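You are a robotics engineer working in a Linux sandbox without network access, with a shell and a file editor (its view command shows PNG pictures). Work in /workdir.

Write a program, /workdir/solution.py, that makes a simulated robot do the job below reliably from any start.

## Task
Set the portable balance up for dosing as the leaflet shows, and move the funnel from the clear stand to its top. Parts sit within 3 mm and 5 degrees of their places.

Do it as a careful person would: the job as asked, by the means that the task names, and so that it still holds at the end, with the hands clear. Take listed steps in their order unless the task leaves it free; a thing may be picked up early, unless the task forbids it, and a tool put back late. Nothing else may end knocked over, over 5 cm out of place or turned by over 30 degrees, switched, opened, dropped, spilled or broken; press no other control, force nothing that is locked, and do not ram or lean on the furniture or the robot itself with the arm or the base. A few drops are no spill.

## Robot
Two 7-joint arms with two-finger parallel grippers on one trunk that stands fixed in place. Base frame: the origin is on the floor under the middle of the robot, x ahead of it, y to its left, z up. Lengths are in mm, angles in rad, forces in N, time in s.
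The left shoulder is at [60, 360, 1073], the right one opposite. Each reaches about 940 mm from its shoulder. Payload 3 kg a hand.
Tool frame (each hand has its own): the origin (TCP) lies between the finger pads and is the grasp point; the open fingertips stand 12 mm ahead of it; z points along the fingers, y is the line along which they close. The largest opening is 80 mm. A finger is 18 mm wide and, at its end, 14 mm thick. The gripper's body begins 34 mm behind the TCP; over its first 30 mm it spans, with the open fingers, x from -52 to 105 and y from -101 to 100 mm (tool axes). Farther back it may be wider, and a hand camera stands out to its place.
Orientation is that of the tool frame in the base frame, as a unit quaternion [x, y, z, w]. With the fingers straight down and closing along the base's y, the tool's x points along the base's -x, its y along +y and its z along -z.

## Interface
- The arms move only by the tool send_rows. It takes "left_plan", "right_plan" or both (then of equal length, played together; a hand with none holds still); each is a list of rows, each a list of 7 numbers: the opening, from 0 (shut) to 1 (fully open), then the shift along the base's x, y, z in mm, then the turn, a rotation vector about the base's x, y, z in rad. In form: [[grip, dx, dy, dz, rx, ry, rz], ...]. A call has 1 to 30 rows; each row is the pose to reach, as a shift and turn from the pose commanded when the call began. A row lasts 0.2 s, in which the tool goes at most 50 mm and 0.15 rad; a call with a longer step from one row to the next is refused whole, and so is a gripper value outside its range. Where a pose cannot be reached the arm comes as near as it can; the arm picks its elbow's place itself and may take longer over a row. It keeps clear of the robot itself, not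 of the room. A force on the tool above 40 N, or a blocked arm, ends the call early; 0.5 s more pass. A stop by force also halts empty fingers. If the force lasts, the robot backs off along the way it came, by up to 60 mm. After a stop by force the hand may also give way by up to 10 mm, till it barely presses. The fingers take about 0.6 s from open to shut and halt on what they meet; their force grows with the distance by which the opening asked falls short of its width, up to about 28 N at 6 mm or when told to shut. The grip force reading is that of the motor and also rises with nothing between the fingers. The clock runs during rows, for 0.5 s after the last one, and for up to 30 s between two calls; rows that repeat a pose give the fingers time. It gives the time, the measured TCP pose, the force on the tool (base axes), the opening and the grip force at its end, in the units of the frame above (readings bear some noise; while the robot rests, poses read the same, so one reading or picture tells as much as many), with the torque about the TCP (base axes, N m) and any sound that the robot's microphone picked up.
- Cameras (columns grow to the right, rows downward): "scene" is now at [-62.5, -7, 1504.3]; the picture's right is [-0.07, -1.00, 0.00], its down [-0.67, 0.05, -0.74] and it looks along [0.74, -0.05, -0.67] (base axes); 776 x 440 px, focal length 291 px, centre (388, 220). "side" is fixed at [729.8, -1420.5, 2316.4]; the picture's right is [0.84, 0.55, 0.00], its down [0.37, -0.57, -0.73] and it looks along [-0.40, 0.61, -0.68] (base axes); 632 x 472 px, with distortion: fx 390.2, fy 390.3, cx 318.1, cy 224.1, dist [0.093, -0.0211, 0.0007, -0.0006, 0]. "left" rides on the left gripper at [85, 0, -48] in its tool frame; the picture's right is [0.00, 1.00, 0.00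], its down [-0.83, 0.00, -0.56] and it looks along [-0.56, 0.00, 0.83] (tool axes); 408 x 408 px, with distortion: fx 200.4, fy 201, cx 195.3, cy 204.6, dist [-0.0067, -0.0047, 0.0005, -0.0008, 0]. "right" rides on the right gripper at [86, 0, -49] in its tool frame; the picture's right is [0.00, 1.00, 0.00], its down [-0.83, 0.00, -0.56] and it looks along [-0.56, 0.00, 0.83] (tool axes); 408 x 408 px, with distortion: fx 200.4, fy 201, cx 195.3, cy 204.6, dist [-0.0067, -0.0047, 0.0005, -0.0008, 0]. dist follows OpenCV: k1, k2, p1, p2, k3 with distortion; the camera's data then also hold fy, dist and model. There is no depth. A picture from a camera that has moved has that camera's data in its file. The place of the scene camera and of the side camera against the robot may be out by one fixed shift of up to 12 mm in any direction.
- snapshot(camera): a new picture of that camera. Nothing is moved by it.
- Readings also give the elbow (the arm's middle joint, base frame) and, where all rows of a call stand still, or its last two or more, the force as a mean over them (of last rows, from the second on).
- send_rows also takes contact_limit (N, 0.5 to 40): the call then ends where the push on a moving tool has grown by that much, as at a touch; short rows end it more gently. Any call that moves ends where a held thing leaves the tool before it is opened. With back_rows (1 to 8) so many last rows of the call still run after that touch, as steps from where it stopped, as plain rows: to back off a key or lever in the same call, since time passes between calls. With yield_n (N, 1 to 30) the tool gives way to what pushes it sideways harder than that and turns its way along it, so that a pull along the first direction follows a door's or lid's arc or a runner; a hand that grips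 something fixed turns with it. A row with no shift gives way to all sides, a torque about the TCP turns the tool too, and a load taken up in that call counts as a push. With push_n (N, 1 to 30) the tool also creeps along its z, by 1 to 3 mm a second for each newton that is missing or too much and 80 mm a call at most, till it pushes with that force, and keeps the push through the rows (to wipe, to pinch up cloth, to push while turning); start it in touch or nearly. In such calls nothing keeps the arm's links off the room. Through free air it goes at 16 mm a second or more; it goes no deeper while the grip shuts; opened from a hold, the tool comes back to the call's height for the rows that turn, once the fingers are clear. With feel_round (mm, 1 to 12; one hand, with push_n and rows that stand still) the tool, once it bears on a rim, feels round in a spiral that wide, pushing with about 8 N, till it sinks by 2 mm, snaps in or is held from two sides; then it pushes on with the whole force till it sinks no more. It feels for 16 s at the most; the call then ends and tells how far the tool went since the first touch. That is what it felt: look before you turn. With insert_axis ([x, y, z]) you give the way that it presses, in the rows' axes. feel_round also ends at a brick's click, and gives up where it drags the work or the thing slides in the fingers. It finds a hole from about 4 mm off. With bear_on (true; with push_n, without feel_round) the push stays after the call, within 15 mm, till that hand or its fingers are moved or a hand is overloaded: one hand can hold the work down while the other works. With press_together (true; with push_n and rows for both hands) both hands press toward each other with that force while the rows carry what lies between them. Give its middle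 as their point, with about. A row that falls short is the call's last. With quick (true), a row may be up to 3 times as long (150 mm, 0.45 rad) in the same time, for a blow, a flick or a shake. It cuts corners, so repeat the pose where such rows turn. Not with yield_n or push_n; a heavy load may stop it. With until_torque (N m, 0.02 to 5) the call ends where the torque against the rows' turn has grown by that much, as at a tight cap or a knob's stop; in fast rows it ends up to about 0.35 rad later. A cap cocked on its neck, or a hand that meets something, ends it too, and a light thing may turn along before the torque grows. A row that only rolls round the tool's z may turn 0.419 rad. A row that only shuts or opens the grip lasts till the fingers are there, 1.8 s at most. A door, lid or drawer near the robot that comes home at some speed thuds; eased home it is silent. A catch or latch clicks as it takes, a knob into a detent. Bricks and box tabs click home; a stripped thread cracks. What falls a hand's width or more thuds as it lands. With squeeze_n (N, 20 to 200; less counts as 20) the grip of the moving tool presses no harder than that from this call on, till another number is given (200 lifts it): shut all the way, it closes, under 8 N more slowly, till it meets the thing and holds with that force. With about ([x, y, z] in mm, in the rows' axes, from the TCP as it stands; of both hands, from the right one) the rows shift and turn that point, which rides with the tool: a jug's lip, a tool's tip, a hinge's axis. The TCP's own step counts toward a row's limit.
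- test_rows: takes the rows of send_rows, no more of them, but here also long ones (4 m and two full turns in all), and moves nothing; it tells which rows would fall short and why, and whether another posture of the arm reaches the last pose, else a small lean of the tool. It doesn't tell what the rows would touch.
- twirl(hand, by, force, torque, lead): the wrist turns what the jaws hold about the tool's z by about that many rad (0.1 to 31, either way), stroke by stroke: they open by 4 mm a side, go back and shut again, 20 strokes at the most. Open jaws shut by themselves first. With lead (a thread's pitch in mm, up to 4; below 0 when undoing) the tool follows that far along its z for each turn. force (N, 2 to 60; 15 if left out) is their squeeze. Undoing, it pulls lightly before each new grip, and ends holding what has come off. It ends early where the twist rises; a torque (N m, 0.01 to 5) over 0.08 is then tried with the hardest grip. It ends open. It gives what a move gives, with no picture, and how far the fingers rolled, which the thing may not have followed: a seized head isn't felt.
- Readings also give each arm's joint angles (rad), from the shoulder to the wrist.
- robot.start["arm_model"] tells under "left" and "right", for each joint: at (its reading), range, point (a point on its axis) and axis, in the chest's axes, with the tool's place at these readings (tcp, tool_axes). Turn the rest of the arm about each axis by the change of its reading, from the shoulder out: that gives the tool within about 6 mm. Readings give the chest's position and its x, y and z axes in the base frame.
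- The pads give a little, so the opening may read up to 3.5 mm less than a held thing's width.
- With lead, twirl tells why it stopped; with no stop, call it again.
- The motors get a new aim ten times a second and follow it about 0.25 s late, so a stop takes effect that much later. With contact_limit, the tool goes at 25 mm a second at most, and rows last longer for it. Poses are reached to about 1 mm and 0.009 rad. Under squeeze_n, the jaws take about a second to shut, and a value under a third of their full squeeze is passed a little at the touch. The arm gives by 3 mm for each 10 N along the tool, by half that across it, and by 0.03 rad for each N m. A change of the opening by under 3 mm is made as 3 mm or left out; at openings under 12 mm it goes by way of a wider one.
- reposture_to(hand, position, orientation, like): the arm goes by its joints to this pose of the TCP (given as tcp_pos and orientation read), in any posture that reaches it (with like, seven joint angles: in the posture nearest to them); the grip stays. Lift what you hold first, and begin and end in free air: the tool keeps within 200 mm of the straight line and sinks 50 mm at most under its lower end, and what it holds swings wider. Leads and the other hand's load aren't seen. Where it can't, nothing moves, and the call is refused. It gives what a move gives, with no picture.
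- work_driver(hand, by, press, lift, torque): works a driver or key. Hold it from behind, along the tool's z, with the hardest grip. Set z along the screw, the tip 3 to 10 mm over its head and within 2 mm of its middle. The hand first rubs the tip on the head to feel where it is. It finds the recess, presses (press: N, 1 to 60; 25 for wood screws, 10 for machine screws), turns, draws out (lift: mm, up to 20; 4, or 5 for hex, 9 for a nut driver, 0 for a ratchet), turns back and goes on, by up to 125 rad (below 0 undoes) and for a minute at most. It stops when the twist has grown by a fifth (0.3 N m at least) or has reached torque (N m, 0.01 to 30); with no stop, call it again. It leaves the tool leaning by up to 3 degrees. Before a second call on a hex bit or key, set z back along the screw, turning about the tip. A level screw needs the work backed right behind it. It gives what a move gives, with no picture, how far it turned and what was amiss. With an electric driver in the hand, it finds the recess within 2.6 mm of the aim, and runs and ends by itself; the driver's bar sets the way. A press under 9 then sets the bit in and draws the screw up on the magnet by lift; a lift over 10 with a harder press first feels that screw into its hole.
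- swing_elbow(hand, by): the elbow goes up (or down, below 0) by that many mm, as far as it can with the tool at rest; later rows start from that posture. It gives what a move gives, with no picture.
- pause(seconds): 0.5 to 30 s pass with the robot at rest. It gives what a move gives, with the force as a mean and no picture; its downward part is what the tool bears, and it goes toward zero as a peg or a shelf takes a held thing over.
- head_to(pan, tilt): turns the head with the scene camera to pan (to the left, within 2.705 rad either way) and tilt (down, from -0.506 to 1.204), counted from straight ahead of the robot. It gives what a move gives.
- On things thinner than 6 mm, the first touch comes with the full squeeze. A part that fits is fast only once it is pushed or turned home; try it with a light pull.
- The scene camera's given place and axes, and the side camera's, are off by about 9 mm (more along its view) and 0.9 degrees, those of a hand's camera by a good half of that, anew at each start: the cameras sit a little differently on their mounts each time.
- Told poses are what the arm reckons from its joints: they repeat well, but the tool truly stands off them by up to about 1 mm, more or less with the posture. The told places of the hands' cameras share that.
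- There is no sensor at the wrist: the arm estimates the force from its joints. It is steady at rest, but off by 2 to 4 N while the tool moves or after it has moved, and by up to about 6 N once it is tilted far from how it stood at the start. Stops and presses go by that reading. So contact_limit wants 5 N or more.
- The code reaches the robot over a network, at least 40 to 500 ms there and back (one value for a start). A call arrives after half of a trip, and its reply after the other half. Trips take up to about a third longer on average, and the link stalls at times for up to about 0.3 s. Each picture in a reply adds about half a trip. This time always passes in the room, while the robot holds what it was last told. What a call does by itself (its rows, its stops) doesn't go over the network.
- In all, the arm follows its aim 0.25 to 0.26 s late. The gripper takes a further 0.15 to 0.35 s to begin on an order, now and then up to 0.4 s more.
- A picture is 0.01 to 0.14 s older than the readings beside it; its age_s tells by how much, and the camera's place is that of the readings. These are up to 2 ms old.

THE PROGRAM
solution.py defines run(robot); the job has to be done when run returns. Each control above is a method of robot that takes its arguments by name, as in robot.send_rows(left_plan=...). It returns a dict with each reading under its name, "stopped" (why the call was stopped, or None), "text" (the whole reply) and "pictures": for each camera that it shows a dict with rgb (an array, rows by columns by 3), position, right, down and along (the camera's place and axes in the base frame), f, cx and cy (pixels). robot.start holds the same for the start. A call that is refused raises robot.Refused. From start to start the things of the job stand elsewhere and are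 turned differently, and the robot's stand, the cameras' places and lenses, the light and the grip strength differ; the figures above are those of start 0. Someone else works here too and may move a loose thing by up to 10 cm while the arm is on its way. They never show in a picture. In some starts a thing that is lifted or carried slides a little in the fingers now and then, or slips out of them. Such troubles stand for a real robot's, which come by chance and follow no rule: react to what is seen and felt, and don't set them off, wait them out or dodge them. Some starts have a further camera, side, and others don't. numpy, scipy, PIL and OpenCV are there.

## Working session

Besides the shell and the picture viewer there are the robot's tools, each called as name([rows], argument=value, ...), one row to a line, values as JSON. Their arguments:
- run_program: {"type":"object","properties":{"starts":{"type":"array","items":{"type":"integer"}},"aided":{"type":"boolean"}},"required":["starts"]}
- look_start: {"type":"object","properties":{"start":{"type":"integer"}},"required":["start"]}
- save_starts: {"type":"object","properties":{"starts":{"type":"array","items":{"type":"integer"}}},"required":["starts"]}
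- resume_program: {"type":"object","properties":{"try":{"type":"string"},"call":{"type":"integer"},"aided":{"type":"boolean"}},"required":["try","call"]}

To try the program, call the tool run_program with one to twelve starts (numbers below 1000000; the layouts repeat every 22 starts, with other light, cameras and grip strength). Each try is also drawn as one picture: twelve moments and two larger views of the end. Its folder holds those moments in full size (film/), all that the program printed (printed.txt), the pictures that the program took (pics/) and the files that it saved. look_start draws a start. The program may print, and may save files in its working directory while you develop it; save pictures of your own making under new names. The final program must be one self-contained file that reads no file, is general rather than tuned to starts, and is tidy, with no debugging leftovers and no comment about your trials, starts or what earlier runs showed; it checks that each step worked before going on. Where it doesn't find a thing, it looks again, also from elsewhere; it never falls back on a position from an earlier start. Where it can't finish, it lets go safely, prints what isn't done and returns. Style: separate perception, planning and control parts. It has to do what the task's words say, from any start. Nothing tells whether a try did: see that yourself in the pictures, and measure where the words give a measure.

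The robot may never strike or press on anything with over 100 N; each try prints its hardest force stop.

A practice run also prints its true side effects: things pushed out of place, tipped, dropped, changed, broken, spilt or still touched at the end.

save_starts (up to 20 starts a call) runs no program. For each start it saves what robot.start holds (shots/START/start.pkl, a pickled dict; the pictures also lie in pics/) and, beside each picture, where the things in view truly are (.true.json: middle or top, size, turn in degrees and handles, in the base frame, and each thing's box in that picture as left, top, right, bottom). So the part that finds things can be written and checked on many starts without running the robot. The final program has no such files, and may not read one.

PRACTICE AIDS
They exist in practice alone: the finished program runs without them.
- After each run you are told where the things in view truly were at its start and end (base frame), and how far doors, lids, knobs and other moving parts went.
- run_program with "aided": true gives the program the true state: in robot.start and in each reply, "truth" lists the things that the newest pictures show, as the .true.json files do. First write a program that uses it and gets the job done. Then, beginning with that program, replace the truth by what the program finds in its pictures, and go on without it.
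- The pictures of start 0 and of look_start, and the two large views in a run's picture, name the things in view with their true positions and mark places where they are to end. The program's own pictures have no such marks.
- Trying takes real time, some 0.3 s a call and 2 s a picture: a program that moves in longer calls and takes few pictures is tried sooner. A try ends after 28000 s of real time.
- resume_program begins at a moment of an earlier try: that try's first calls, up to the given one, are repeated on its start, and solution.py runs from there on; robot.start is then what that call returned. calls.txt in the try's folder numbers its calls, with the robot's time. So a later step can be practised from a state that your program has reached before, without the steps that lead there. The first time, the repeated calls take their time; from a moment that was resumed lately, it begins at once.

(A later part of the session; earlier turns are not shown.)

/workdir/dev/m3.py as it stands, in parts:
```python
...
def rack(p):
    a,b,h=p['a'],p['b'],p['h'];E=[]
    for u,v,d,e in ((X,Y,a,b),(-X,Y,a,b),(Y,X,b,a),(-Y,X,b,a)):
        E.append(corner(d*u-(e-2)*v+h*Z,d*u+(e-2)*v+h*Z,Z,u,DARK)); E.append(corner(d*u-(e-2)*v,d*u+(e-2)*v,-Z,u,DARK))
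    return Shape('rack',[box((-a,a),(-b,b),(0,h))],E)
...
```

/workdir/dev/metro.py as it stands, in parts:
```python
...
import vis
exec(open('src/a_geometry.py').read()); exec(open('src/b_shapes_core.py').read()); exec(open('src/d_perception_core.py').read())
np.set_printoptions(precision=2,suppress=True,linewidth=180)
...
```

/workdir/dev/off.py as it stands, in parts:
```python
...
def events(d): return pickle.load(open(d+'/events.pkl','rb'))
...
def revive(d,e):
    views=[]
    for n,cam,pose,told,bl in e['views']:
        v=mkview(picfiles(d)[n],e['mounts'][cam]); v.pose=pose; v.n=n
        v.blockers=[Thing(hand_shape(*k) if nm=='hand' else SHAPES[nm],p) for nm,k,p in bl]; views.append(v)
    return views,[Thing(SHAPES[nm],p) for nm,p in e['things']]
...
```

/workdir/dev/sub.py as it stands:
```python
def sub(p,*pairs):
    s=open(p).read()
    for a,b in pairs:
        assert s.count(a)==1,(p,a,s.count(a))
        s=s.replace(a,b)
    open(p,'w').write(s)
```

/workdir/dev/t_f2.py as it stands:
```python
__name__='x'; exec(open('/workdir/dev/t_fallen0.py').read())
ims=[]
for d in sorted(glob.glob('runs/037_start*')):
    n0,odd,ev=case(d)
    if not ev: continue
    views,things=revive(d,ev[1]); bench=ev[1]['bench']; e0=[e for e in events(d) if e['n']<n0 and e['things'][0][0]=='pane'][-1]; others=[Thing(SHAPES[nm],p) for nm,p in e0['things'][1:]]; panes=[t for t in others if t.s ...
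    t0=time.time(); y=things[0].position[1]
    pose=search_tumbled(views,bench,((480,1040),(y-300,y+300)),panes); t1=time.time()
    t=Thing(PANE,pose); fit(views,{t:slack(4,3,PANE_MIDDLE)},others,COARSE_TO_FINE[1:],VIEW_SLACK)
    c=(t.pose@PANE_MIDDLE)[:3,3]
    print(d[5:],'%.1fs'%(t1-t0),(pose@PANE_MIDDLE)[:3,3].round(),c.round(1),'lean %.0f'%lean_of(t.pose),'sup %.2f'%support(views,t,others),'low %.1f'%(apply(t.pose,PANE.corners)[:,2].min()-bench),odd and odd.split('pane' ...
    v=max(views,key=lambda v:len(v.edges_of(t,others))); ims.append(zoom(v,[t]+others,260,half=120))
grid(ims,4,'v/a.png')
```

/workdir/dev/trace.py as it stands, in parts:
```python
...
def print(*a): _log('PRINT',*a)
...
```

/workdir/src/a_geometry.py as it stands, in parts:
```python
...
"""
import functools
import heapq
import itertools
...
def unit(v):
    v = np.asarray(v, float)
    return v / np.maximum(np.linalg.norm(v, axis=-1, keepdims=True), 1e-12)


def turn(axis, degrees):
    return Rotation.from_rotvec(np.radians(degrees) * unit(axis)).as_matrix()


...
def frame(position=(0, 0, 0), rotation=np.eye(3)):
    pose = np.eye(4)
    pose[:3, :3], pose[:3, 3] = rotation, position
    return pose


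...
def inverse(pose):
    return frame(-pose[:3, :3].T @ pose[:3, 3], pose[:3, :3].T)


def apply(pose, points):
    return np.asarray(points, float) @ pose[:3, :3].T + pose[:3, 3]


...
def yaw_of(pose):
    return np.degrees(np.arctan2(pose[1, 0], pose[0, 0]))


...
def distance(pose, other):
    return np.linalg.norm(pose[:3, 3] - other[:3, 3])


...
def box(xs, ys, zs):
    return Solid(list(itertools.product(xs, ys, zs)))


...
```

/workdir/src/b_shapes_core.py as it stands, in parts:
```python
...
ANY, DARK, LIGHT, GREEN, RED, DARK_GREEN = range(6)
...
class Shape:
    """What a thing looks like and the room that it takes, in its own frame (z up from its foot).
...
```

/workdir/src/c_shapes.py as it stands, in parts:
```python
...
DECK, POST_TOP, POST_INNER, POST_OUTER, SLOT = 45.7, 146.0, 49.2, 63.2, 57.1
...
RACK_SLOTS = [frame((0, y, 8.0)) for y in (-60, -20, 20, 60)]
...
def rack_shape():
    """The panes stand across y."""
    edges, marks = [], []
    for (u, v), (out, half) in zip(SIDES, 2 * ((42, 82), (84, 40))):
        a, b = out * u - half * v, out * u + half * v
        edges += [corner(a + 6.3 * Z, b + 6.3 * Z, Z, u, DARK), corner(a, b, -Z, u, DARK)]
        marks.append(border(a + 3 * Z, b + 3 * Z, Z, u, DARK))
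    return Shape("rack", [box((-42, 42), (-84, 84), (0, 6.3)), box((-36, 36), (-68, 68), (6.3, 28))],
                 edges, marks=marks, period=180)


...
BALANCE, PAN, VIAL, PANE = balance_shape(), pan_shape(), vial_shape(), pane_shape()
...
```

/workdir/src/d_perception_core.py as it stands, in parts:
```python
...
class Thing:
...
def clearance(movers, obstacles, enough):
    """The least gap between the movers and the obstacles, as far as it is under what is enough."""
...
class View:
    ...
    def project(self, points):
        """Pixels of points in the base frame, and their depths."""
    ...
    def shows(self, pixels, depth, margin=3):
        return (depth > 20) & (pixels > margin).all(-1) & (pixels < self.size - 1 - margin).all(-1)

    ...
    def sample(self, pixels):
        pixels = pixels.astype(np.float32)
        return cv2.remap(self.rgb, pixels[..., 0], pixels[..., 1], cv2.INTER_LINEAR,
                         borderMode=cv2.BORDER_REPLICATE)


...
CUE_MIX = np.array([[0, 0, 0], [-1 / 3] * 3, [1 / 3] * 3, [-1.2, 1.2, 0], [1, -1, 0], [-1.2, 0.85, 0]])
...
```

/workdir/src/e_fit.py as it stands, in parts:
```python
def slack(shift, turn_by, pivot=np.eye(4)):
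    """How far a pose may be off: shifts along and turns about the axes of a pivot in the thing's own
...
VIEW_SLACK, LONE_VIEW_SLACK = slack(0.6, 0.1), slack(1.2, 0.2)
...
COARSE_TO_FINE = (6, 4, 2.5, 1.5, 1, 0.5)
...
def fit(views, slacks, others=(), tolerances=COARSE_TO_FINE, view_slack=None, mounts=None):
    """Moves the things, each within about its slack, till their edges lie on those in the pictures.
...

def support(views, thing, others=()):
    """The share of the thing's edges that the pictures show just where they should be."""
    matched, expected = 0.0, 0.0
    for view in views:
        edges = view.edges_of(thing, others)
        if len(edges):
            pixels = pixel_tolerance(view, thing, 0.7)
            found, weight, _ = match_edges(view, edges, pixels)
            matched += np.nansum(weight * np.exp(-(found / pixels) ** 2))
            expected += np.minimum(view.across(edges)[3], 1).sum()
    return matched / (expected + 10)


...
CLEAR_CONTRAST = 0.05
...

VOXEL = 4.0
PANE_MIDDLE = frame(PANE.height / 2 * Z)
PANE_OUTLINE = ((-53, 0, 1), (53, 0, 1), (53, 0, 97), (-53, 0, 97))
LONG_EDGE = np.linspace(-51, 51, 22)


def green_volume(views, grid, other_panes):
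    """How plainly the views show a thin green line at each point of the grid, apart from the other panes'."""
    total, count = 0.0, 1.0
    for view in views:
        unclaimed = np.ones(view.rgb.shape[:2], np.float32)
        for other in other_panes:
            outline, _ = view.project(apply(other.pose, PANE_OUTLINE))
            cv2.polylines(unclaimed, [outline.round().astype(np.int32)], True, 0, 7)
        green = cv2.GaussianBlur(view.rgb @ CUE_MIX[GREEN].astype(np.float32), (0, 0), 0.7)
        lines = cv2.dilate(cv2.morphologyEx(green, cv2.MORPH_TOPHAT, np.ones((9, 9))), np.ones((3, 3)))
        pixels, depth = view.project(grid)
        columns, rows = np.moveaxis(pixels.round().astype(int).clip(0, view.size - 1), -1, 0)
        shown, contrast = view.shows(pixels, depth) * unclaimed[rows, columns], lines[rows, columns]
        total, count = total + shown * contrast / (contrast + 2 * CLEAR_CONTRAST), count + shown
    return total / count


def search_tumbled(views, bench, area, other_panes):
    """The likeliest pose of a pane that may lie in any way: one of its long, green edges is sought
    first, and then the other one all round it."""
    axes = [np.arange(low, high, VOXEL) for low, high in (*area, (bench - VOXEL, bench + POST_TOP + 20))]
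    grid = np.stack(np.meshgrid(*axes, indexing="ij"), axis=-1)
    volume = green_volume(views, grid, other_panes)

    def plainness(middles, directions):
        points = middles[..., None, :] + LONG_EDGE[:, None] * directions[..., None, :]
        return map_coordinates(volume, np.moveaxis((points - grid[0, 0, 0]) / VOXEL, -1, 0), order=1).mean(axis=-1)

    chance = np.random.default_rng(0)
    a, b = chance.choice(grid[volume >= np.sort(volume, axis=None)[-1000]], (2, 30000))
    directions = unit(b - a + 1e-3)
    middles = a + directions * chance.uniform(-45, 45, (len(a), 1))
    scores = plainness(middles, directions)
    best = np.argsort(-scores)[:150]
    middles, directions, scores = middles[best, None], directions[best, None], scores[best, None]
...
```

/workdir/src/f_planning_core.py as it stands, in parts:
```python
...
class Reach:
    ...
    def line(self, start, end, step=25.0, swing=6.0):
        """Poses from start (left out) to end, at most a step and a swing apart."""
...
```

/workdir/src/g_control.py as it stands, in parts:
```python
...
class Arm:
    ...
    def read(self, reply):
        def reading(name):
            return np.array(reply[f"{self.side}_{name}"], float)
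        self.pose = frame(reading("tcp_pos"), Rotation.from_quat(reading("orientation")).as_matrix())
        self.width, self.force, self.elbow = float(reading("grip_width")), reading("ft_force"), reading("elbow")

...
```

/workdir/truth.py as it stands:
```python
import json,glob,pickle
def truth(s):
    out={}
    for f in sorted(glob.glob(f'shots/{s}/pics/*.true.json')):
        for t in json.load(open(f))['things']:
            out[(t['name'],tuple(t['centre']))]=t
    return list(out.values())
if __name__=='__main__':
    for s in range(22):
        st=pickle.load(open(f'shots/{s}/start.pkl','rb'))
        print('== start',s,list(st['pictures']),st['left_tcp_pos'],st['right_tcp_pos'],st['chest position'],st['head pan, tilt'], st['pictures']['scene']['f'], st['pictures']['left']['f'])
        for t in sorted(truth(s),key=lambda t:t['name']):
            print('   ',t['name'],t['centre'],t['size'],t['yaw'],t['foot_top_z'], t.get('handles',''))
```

View /workdir/v/a.png

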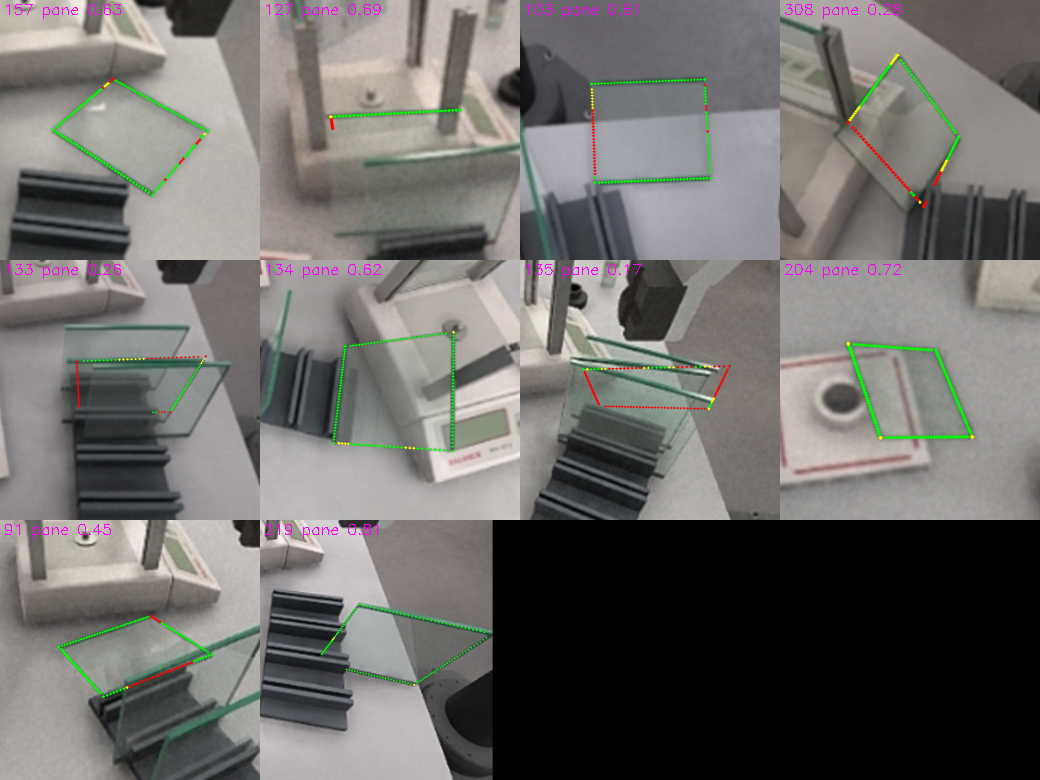

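```bash
cd /workdir; python3 - <<'E'
s=open('src/e_fit.py').read()
s=s[:s.index('VOXEL = 4.0')]+'''VOXEL = 4.0
PANE_MIDDLE = frame(PANE.height / 2 * Z)
PANE_OUTLINE = ((-53, 0, 1), (53, 0, 1), (53, 0, 97), (-53, 0, 97))


def painted_out(view, panes):
    """A copy of the view in which the edges of those panes don't show."""
    mask = np.zeros(view.rgb.shape[:2], np.uint8)
    for pane in panes:
        cv2.polylines(mask, [view.project(apply(pane.pose, PANE_OUTLINE))[0].round().astype(np.int32)], True, 1, 4)
    view = copy.copy(view)
    view.rgb = cv2.inpaint((150 * view.rgb).clip(0, 255).astype(np.uint8), mask, 2, cv2.INPAINT_NS) / np.float32(150)
    return view


def green_volume(views, grid):
    """How plainly the views show a thin green line at each point of the grid."""
    total, count = 0.0, 1.0
    for view in views:
        green = cv2.GaussianBlur(view.rgb @ CUE_MIX[GREEN].astype(np.float32), (0, 0), 0.7)
        lines = cv2.dilate(cv2.morphologyEx(green, cv2.MORPH_TOPHAT, np.ones((9, 9))), np.ones((3, 3)))
        pixels, depth = view.project(grid)
        columns, rows = np.moveaxis(pixels.round().astype(int).clip(0, view.size - 1), -1, 0)
        shown, contrast = view.shows(pixels, depth), lines[rows, columns]
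        total, count = total + shown * contrast / (contrast + 2 * CLEAR_CONTRAST), count + shown
    return total / count


def search_tumbled(views, bench, area):
    """Likely poses of a pane that may lie in any way: the plainest green edges are sought first, and
    then the opposite edge all round each of them."""
    axes = [np.arange(low, high, VOXEL) for low, high in (*area, (bench - VOXEL, bench + POST_TOP + 20))]
    grid = np.stack(np.meshgrid(*axes, indexing="ij"), axis=-1)
    volume = green_volume(views, grid)

    def plainness(middles, directions):
        points = middles[:, None] + np.linspace(-50, 50, 21)[:, None] * directions[..., None, :]
        return map_coordinates(volume, (points - grid[0, 0, 0]).T / VOXEL, order=1).mean(axis=0)

    chance = np.random.default_rng(0)
    a, b = chance.choice(grid[volume >= np.sort(volume, axis=None)[-1000]], (2, 30000))
    directions = unit(b - a + 1e-3)
    middles = a + directions * chance.uniform(-45, 45, (len(a), 1))
    scores, poses = plainness(middles, directions), []
    for _ in range(3):
        middle, direction = middles[scores.argmax()], directions[scores.argmax()]
        scores[np.linalg.norm(np.cross(middles - middle, direction), axis=1) < 15] = 0
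        ups = np.array([turn(direction, angle) @ unit(np.cross(Z, direction)) for angle in range(0, 360, 2)])
        for half, sideways in ((48, 0), (52.5, 90)):
            opposite = plainness(middle + 2 * half * ups, direction)
            peaks = np.flatnonzero(opposite == maximum_filter(opposite, 9, mode="wrap"))
            poses += [frame(middle + half * up, np.c_[direction, np.cross(up, direction), up] @ turn(Y, sideways))
                      @ inverse(PANE_MIDDLE) for up in ups[peaks[np.argsort(-opposite[peaks])[:3]]]]
    return poses
'''
open('src/e_fit.py','w').write(s)
exec(open('dev/sub.py').read())
sub('src/a_geometry.py',("import functools\n","import copy\nimport functools\n"))
sub('dev/t_f2.py',('''    pose=search_tumbled(views,bench,((480,1040),(y-300,y+300)),panes); t1=time.time()
    t=Thing(PANE,pose); fit(views,{t:slack(4,3,PANE_MIDDLE)},others,COARSE_TO_FINE[1:],VIEW_SLACK)
''','''    views=[painted_out(v,panes) for v in views]
    trials=[Thing(PANE,p) for p in search_tumbled(views,bench,((480,1040),(y-300,y+300)))]
    trials=[t for t in trials if clearance([t],others,0)>-15]
    for t in trials: fit(views,{t:slack(4,3,PANE_MIDDLE)},others,COARSE_TO_FINE)
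    trials=[t for t in trials if clearance([t],others,0)>-6]
    trials.sort(key=lambda t:-support(views,t,others)); t=trials[0]; pose=t.pose; t1=time.time()
    print('    ',['%.2f %d'%(support(views,u,others),distance(u.pose@PANE_MIDDLE,t.pose@PANE_MIDDLE)) for u in trials[:7]])
'''))
E
OMP_NUM_THREADS=1 python3 dev/t_f2.py
```

```text
     ['0.62 0', '0.62 0', '0.40 6', '0.39 6', '0.32 29', '0.29 57', '0.26 40']
037_start0 5.8s [662.  81. 727.] [661.5  81.  727. ] lean 89 sup 0.62 low -1.0 ', [661.0, 80.0, 726.0], -38.0, 90)]
     ['0.46 0', '0.42 47', '0.40 42', '0.39 196', '0.38 55', '0.32 50', '0.32 55']
037_start1 6.8s [751.  63. 763.] [750.7  63.5 762.8] lean 137 sup 0.46 low -2.2 ', [750.0, 64.0, 762.0], 10.0, 42)]
     ['0.61 0', '0.60 0', '0.58 0', '0.46 8', '0.44 9', '0.39 20', '0.38 9']
037_start10 6.0s [564. 299. 727.] [564.5 299.4 727.3] lean 90 sup 0.61 low -0.3 ', [564.0, 300.0, 726.0], -92.0, 90)]
     ['0.16 0']
037_start12 3.4s [654.  71. 809.] [654.1  70.9 809.4] lean 69 sup 0.16 low 59.2 ', [685.0, 54.0, 765.0], 11.0, 48)]
     ['0.37 0', '0.31 5', '0.28 9', '0.27 17', '0.26 22', '0.20 24', '0.19 68']
037_start13 7.0s [668. 167. 791.] [667.7 167.  791.4] lean 145 sup 0.37 low 23.6 ', [665.0, 206.0, 782.0], 6.0, 10)]
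     ['0.62 0', '0.62 0', '0.56 78', '0.49 81', '0.47 141', '0.36 11', '0.31 18']
037_start2 5.6s [703.  55. 787.] [702.8  55.2 787.2] lean 134 sup 0.62 low 26.2 ', [703.0, 56.0, 787.0], -14.0, 45)]
     ['0.60 0', '0.57 5', '0.47 28', '0.41 29', '0.36 35', '0.34 20', '0.33 34']
037_start5 6.3s [648. 100. 783.] [648.4 100.  783. ] lean 159 sup 0.60 low 13.5 None
     ['0.76 0', '0.76 0', '0.52 4', '0.26 55', '0.25 54', '0.22 63', '0.20 63']
037_start6 7.6s [918. 179. 742.] [918.  178.9 742.4] lean 109 sup 0.76 low -0.6 ', [647.0, 78.0, 726.0], 20.0, 90)]
     ['0.61 0', '0.61 0', '0.46 4', '0.44 3', '0.23 77', '0.22 89', '0.22 107']
037_start8 7.2s [718.  98. 742.] [718.2  98.2 742.3] lean 107 sup 0.61 low 1.2 ', [717.0, 96.0, 741.0], 31.0, 108)]
     ['0.38 0', '0.35 8', '0.28 28', '0.27 30', '0.22 20']
037_start9 6.4s [608. 152. 800.] [607.8 152.1 799.5] lean 129 sup 0.38 low 34.2 None
```

View /workdir/v/a.png

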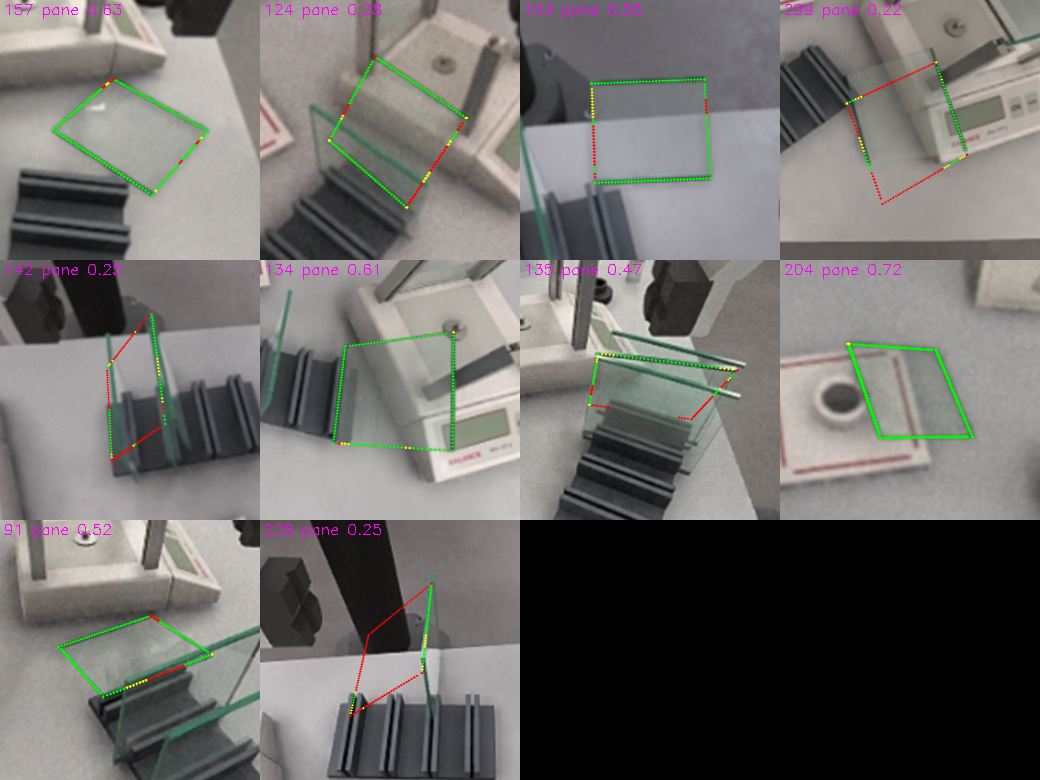

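```bash
cd /workdir; cat > dev/t_rib.py <<'E'
exec(open('/workdir/dev/off.py').read())
d='runs/037_start9'; EV=events(d)
e=[e for e in EV if e['things'][0][0]=='rack' and e['n']>215][0]
views,things=revive(d,e); rack=things[0]; print(rack.pose[:3,3],yaw_of(rack.pose))
ims=[]
for v in (views[0],views[3],views[4]):
    xs,ys=np.arange(-50,50,0.25),np.arange(-90,90,0.25)
    g=np.stack(np.meshgrid(xs,ys,[28.],indexing='ij'),-1)[:,:,0]
    im=(v.sample(v.project(apply(rack.pose,g))[0])*420).clip(0,255).astype(np.uint8); im=np.ascontiguousarray(im[:260])
    for y in (-60,-20,20,60):
        for k in (-7,-2.5,2.5,7): cv2.line(im,(int((y+k+90)*4),100),(int((y+k+90)*4),130),(255,0,0),1)
    cv2.line(im,(0,56),(720,56),(0,255,0),1)
    ims.append(im); print(apply(inverse(rack.pose),v.eye))
grid(ims,1,'v/a.png')
E
OMP_NUM_THREADS=1 python3 dev/t_rib.py
```

```text
[668.72 163.02 728.34] -5.884900894578731
[-68.44  56.7  374.6 ]
[183.6   86.66 386.65]
[120.45 110.21 327.07]
```

View /workdir/v/a.png

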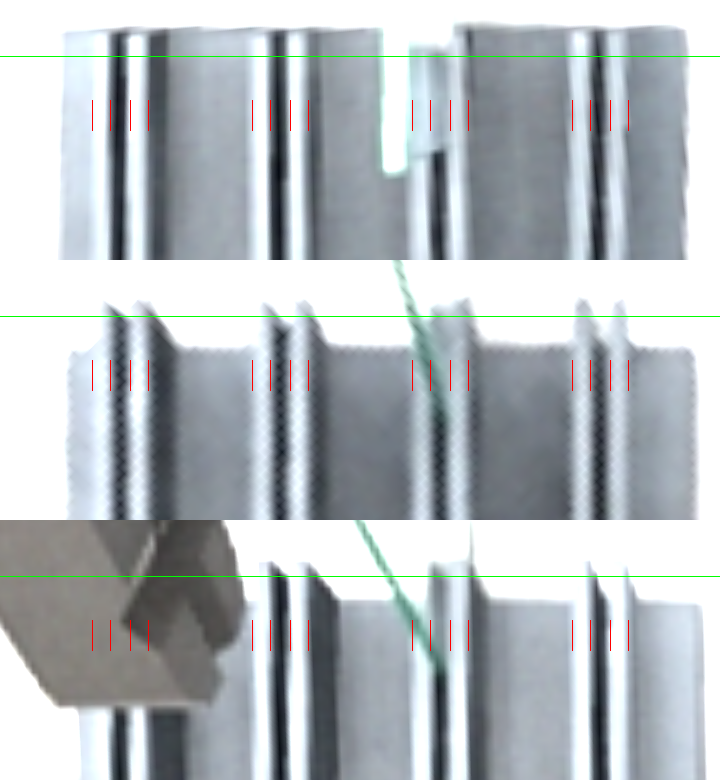

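```bash
cd /workdir; python3 - <<'E'
exec(open('dev/sub.py').read())
sub('src/c_shapes.py',('''    return Shape("rack", [box((-42, 42), (-84, 84), (0, 6.3)), box((-36, 36), (-68, 68), (6.3, 28))],
                 edges, marks=marks, period=180)''','''    ribs = [box((-41, 41), slot[1, 3] + k * np.array([2.2, 6.3]), (6.3, 28)) for slot in RACK_SLOTS for k in (-1, 1)]
    return Shape("rack", [box((-42, 42), (-84, 84), (0, 6.3)), *ribs], edges, marks=marks, period=180)'''))
sub('src/e_fit.py',('''def support(views, thing, others=()):
    """The share of the thing's edges that the pictures show just where they should be."""''','''def support(views, thing, others=(), doubt=10):
    """The share of the thing's edges that the pictures show just where they should be. The doubt
    counts as so many more edge points that don't show."""'''),("(expected + 10)","(expected + doubt)"))
sub('dev/t_f2.py',("-support(views,t,others))","-support(views,t,others,1000))"),("['%.2f %d'%(support(views,u,others),","['%.2f/%.2f %d'%(support(views,u,others),support(views,u,others,1000),"),("trials[:7]","trials[:5]"))
E
OMP_NUM_THREADS=1 python3 dev/t_f2.py
```

```text
     ['0.62/0.21 0', '0.62/0.21 0', '0.40/0.13 6', '0.39/0.13 6', '0.32/0.11 29']
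037_start0 7.7s [662.  81. 727.] [661.5  81.  727. ] lean 89 sup 0.62 low -1.0 ', [661.0, 80.0, 726.0], -38.0, 90)]
     ['0.45/0.16 0', '0.32/0.13 50', '0.32/0.13 55', '0.54/0.12 183', '0.39/0.12 196']
037_start1 8.5s [751.  63. 763.] [750.6  63.5 762.8] lean 137 sup 0.45 low -2.1 ', [750.0, 64.0, 762.0], 10.0, 42)]
     ['0.60/0.21 0', '0.60/0.21 0', '0.58/0.21 0', '0.46/0.16 8', '0.44/0.15 9']
037_start10 7.8s [564. 299. 727.] [564.5 299.4 727.3] lean 91 sup 0.60 low -0.4 ', [564.0, 300.0, 726.0], -92.0, 90)]
     ['0.33/0.12 0', '0.16/0.06 50']
037_start12 4.0s [683.  59. 769.] [682.7  58.7 769. ] lean 133 sup 0.33 low -3.2 ', [685.0, 54.0, 765.0], 11.0, 48)]
     ['0.38/0.13 0', '0.44/0.13 7', '0.37/0.13 39', '0.54/0.11 22', '0.31/0.10 39']
037_start13 6.0s [665. 205. 784.] [665.3 205.4 784. ] lean 167 sup 0.38 low 8.2 ', [665.0, 206.0, 782.0], 6.0, 10)]
     ['0.62/0.24 0', '0.62/0.24 0', '0.56/0.18 78', '0.49/0.15 81', '0.42/0.14 7']
037_start2 5.3s [703.  55. 787.] [702.8  55.3 787.2] lean 135 sup 0.62 low 26.1 ', [703.0, 56.0, 787.0], -14.0, 45)]
     ['0.51/0.18 0', '0.48/0.17 4', '0.47/0.15 44', '0.46/0.14 6', '0.41/0.13 46']
037_start5 8.1s [652. 117. 780.] [651.8 117.1 779.7] lean 179 sup 0.51 low 7.1 None
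     ['0.76/0.28 0', '0.76/0.28 0', '0.52/0.19 4', '0.26/0.10 55', '0.25/0.10 54']
037_start6 7.1s [918. 179. 743.] [917.9 178.9 742.5] lean 109 sup 0.76 low -0.5 ', [647.0, 78.0, 726.0], 20.0, 90)]
     ['0.61/0.23 0', '0.61/0.23 0', '0.46/0.17 4', '0.44/0.16 3', '0.22/0.09 107']
037_start8 7.6s [718.  98. 742.] [718.2  98.2 742.3] lean 107 sup 0.61 low 1.2 ', [717.0, 96.0, 741.0], 31.0, 108)]
     ['0.73/0.19 0', '0.72/0.19 0', '0.59/0.15 7', '0.50/0.15 21', '0.38/0.13 42']
037_start9 6.4s [602. 190. 781.] [601.5 190.4 781.2] lean 174 sup 0.73 low -1.3 None
```

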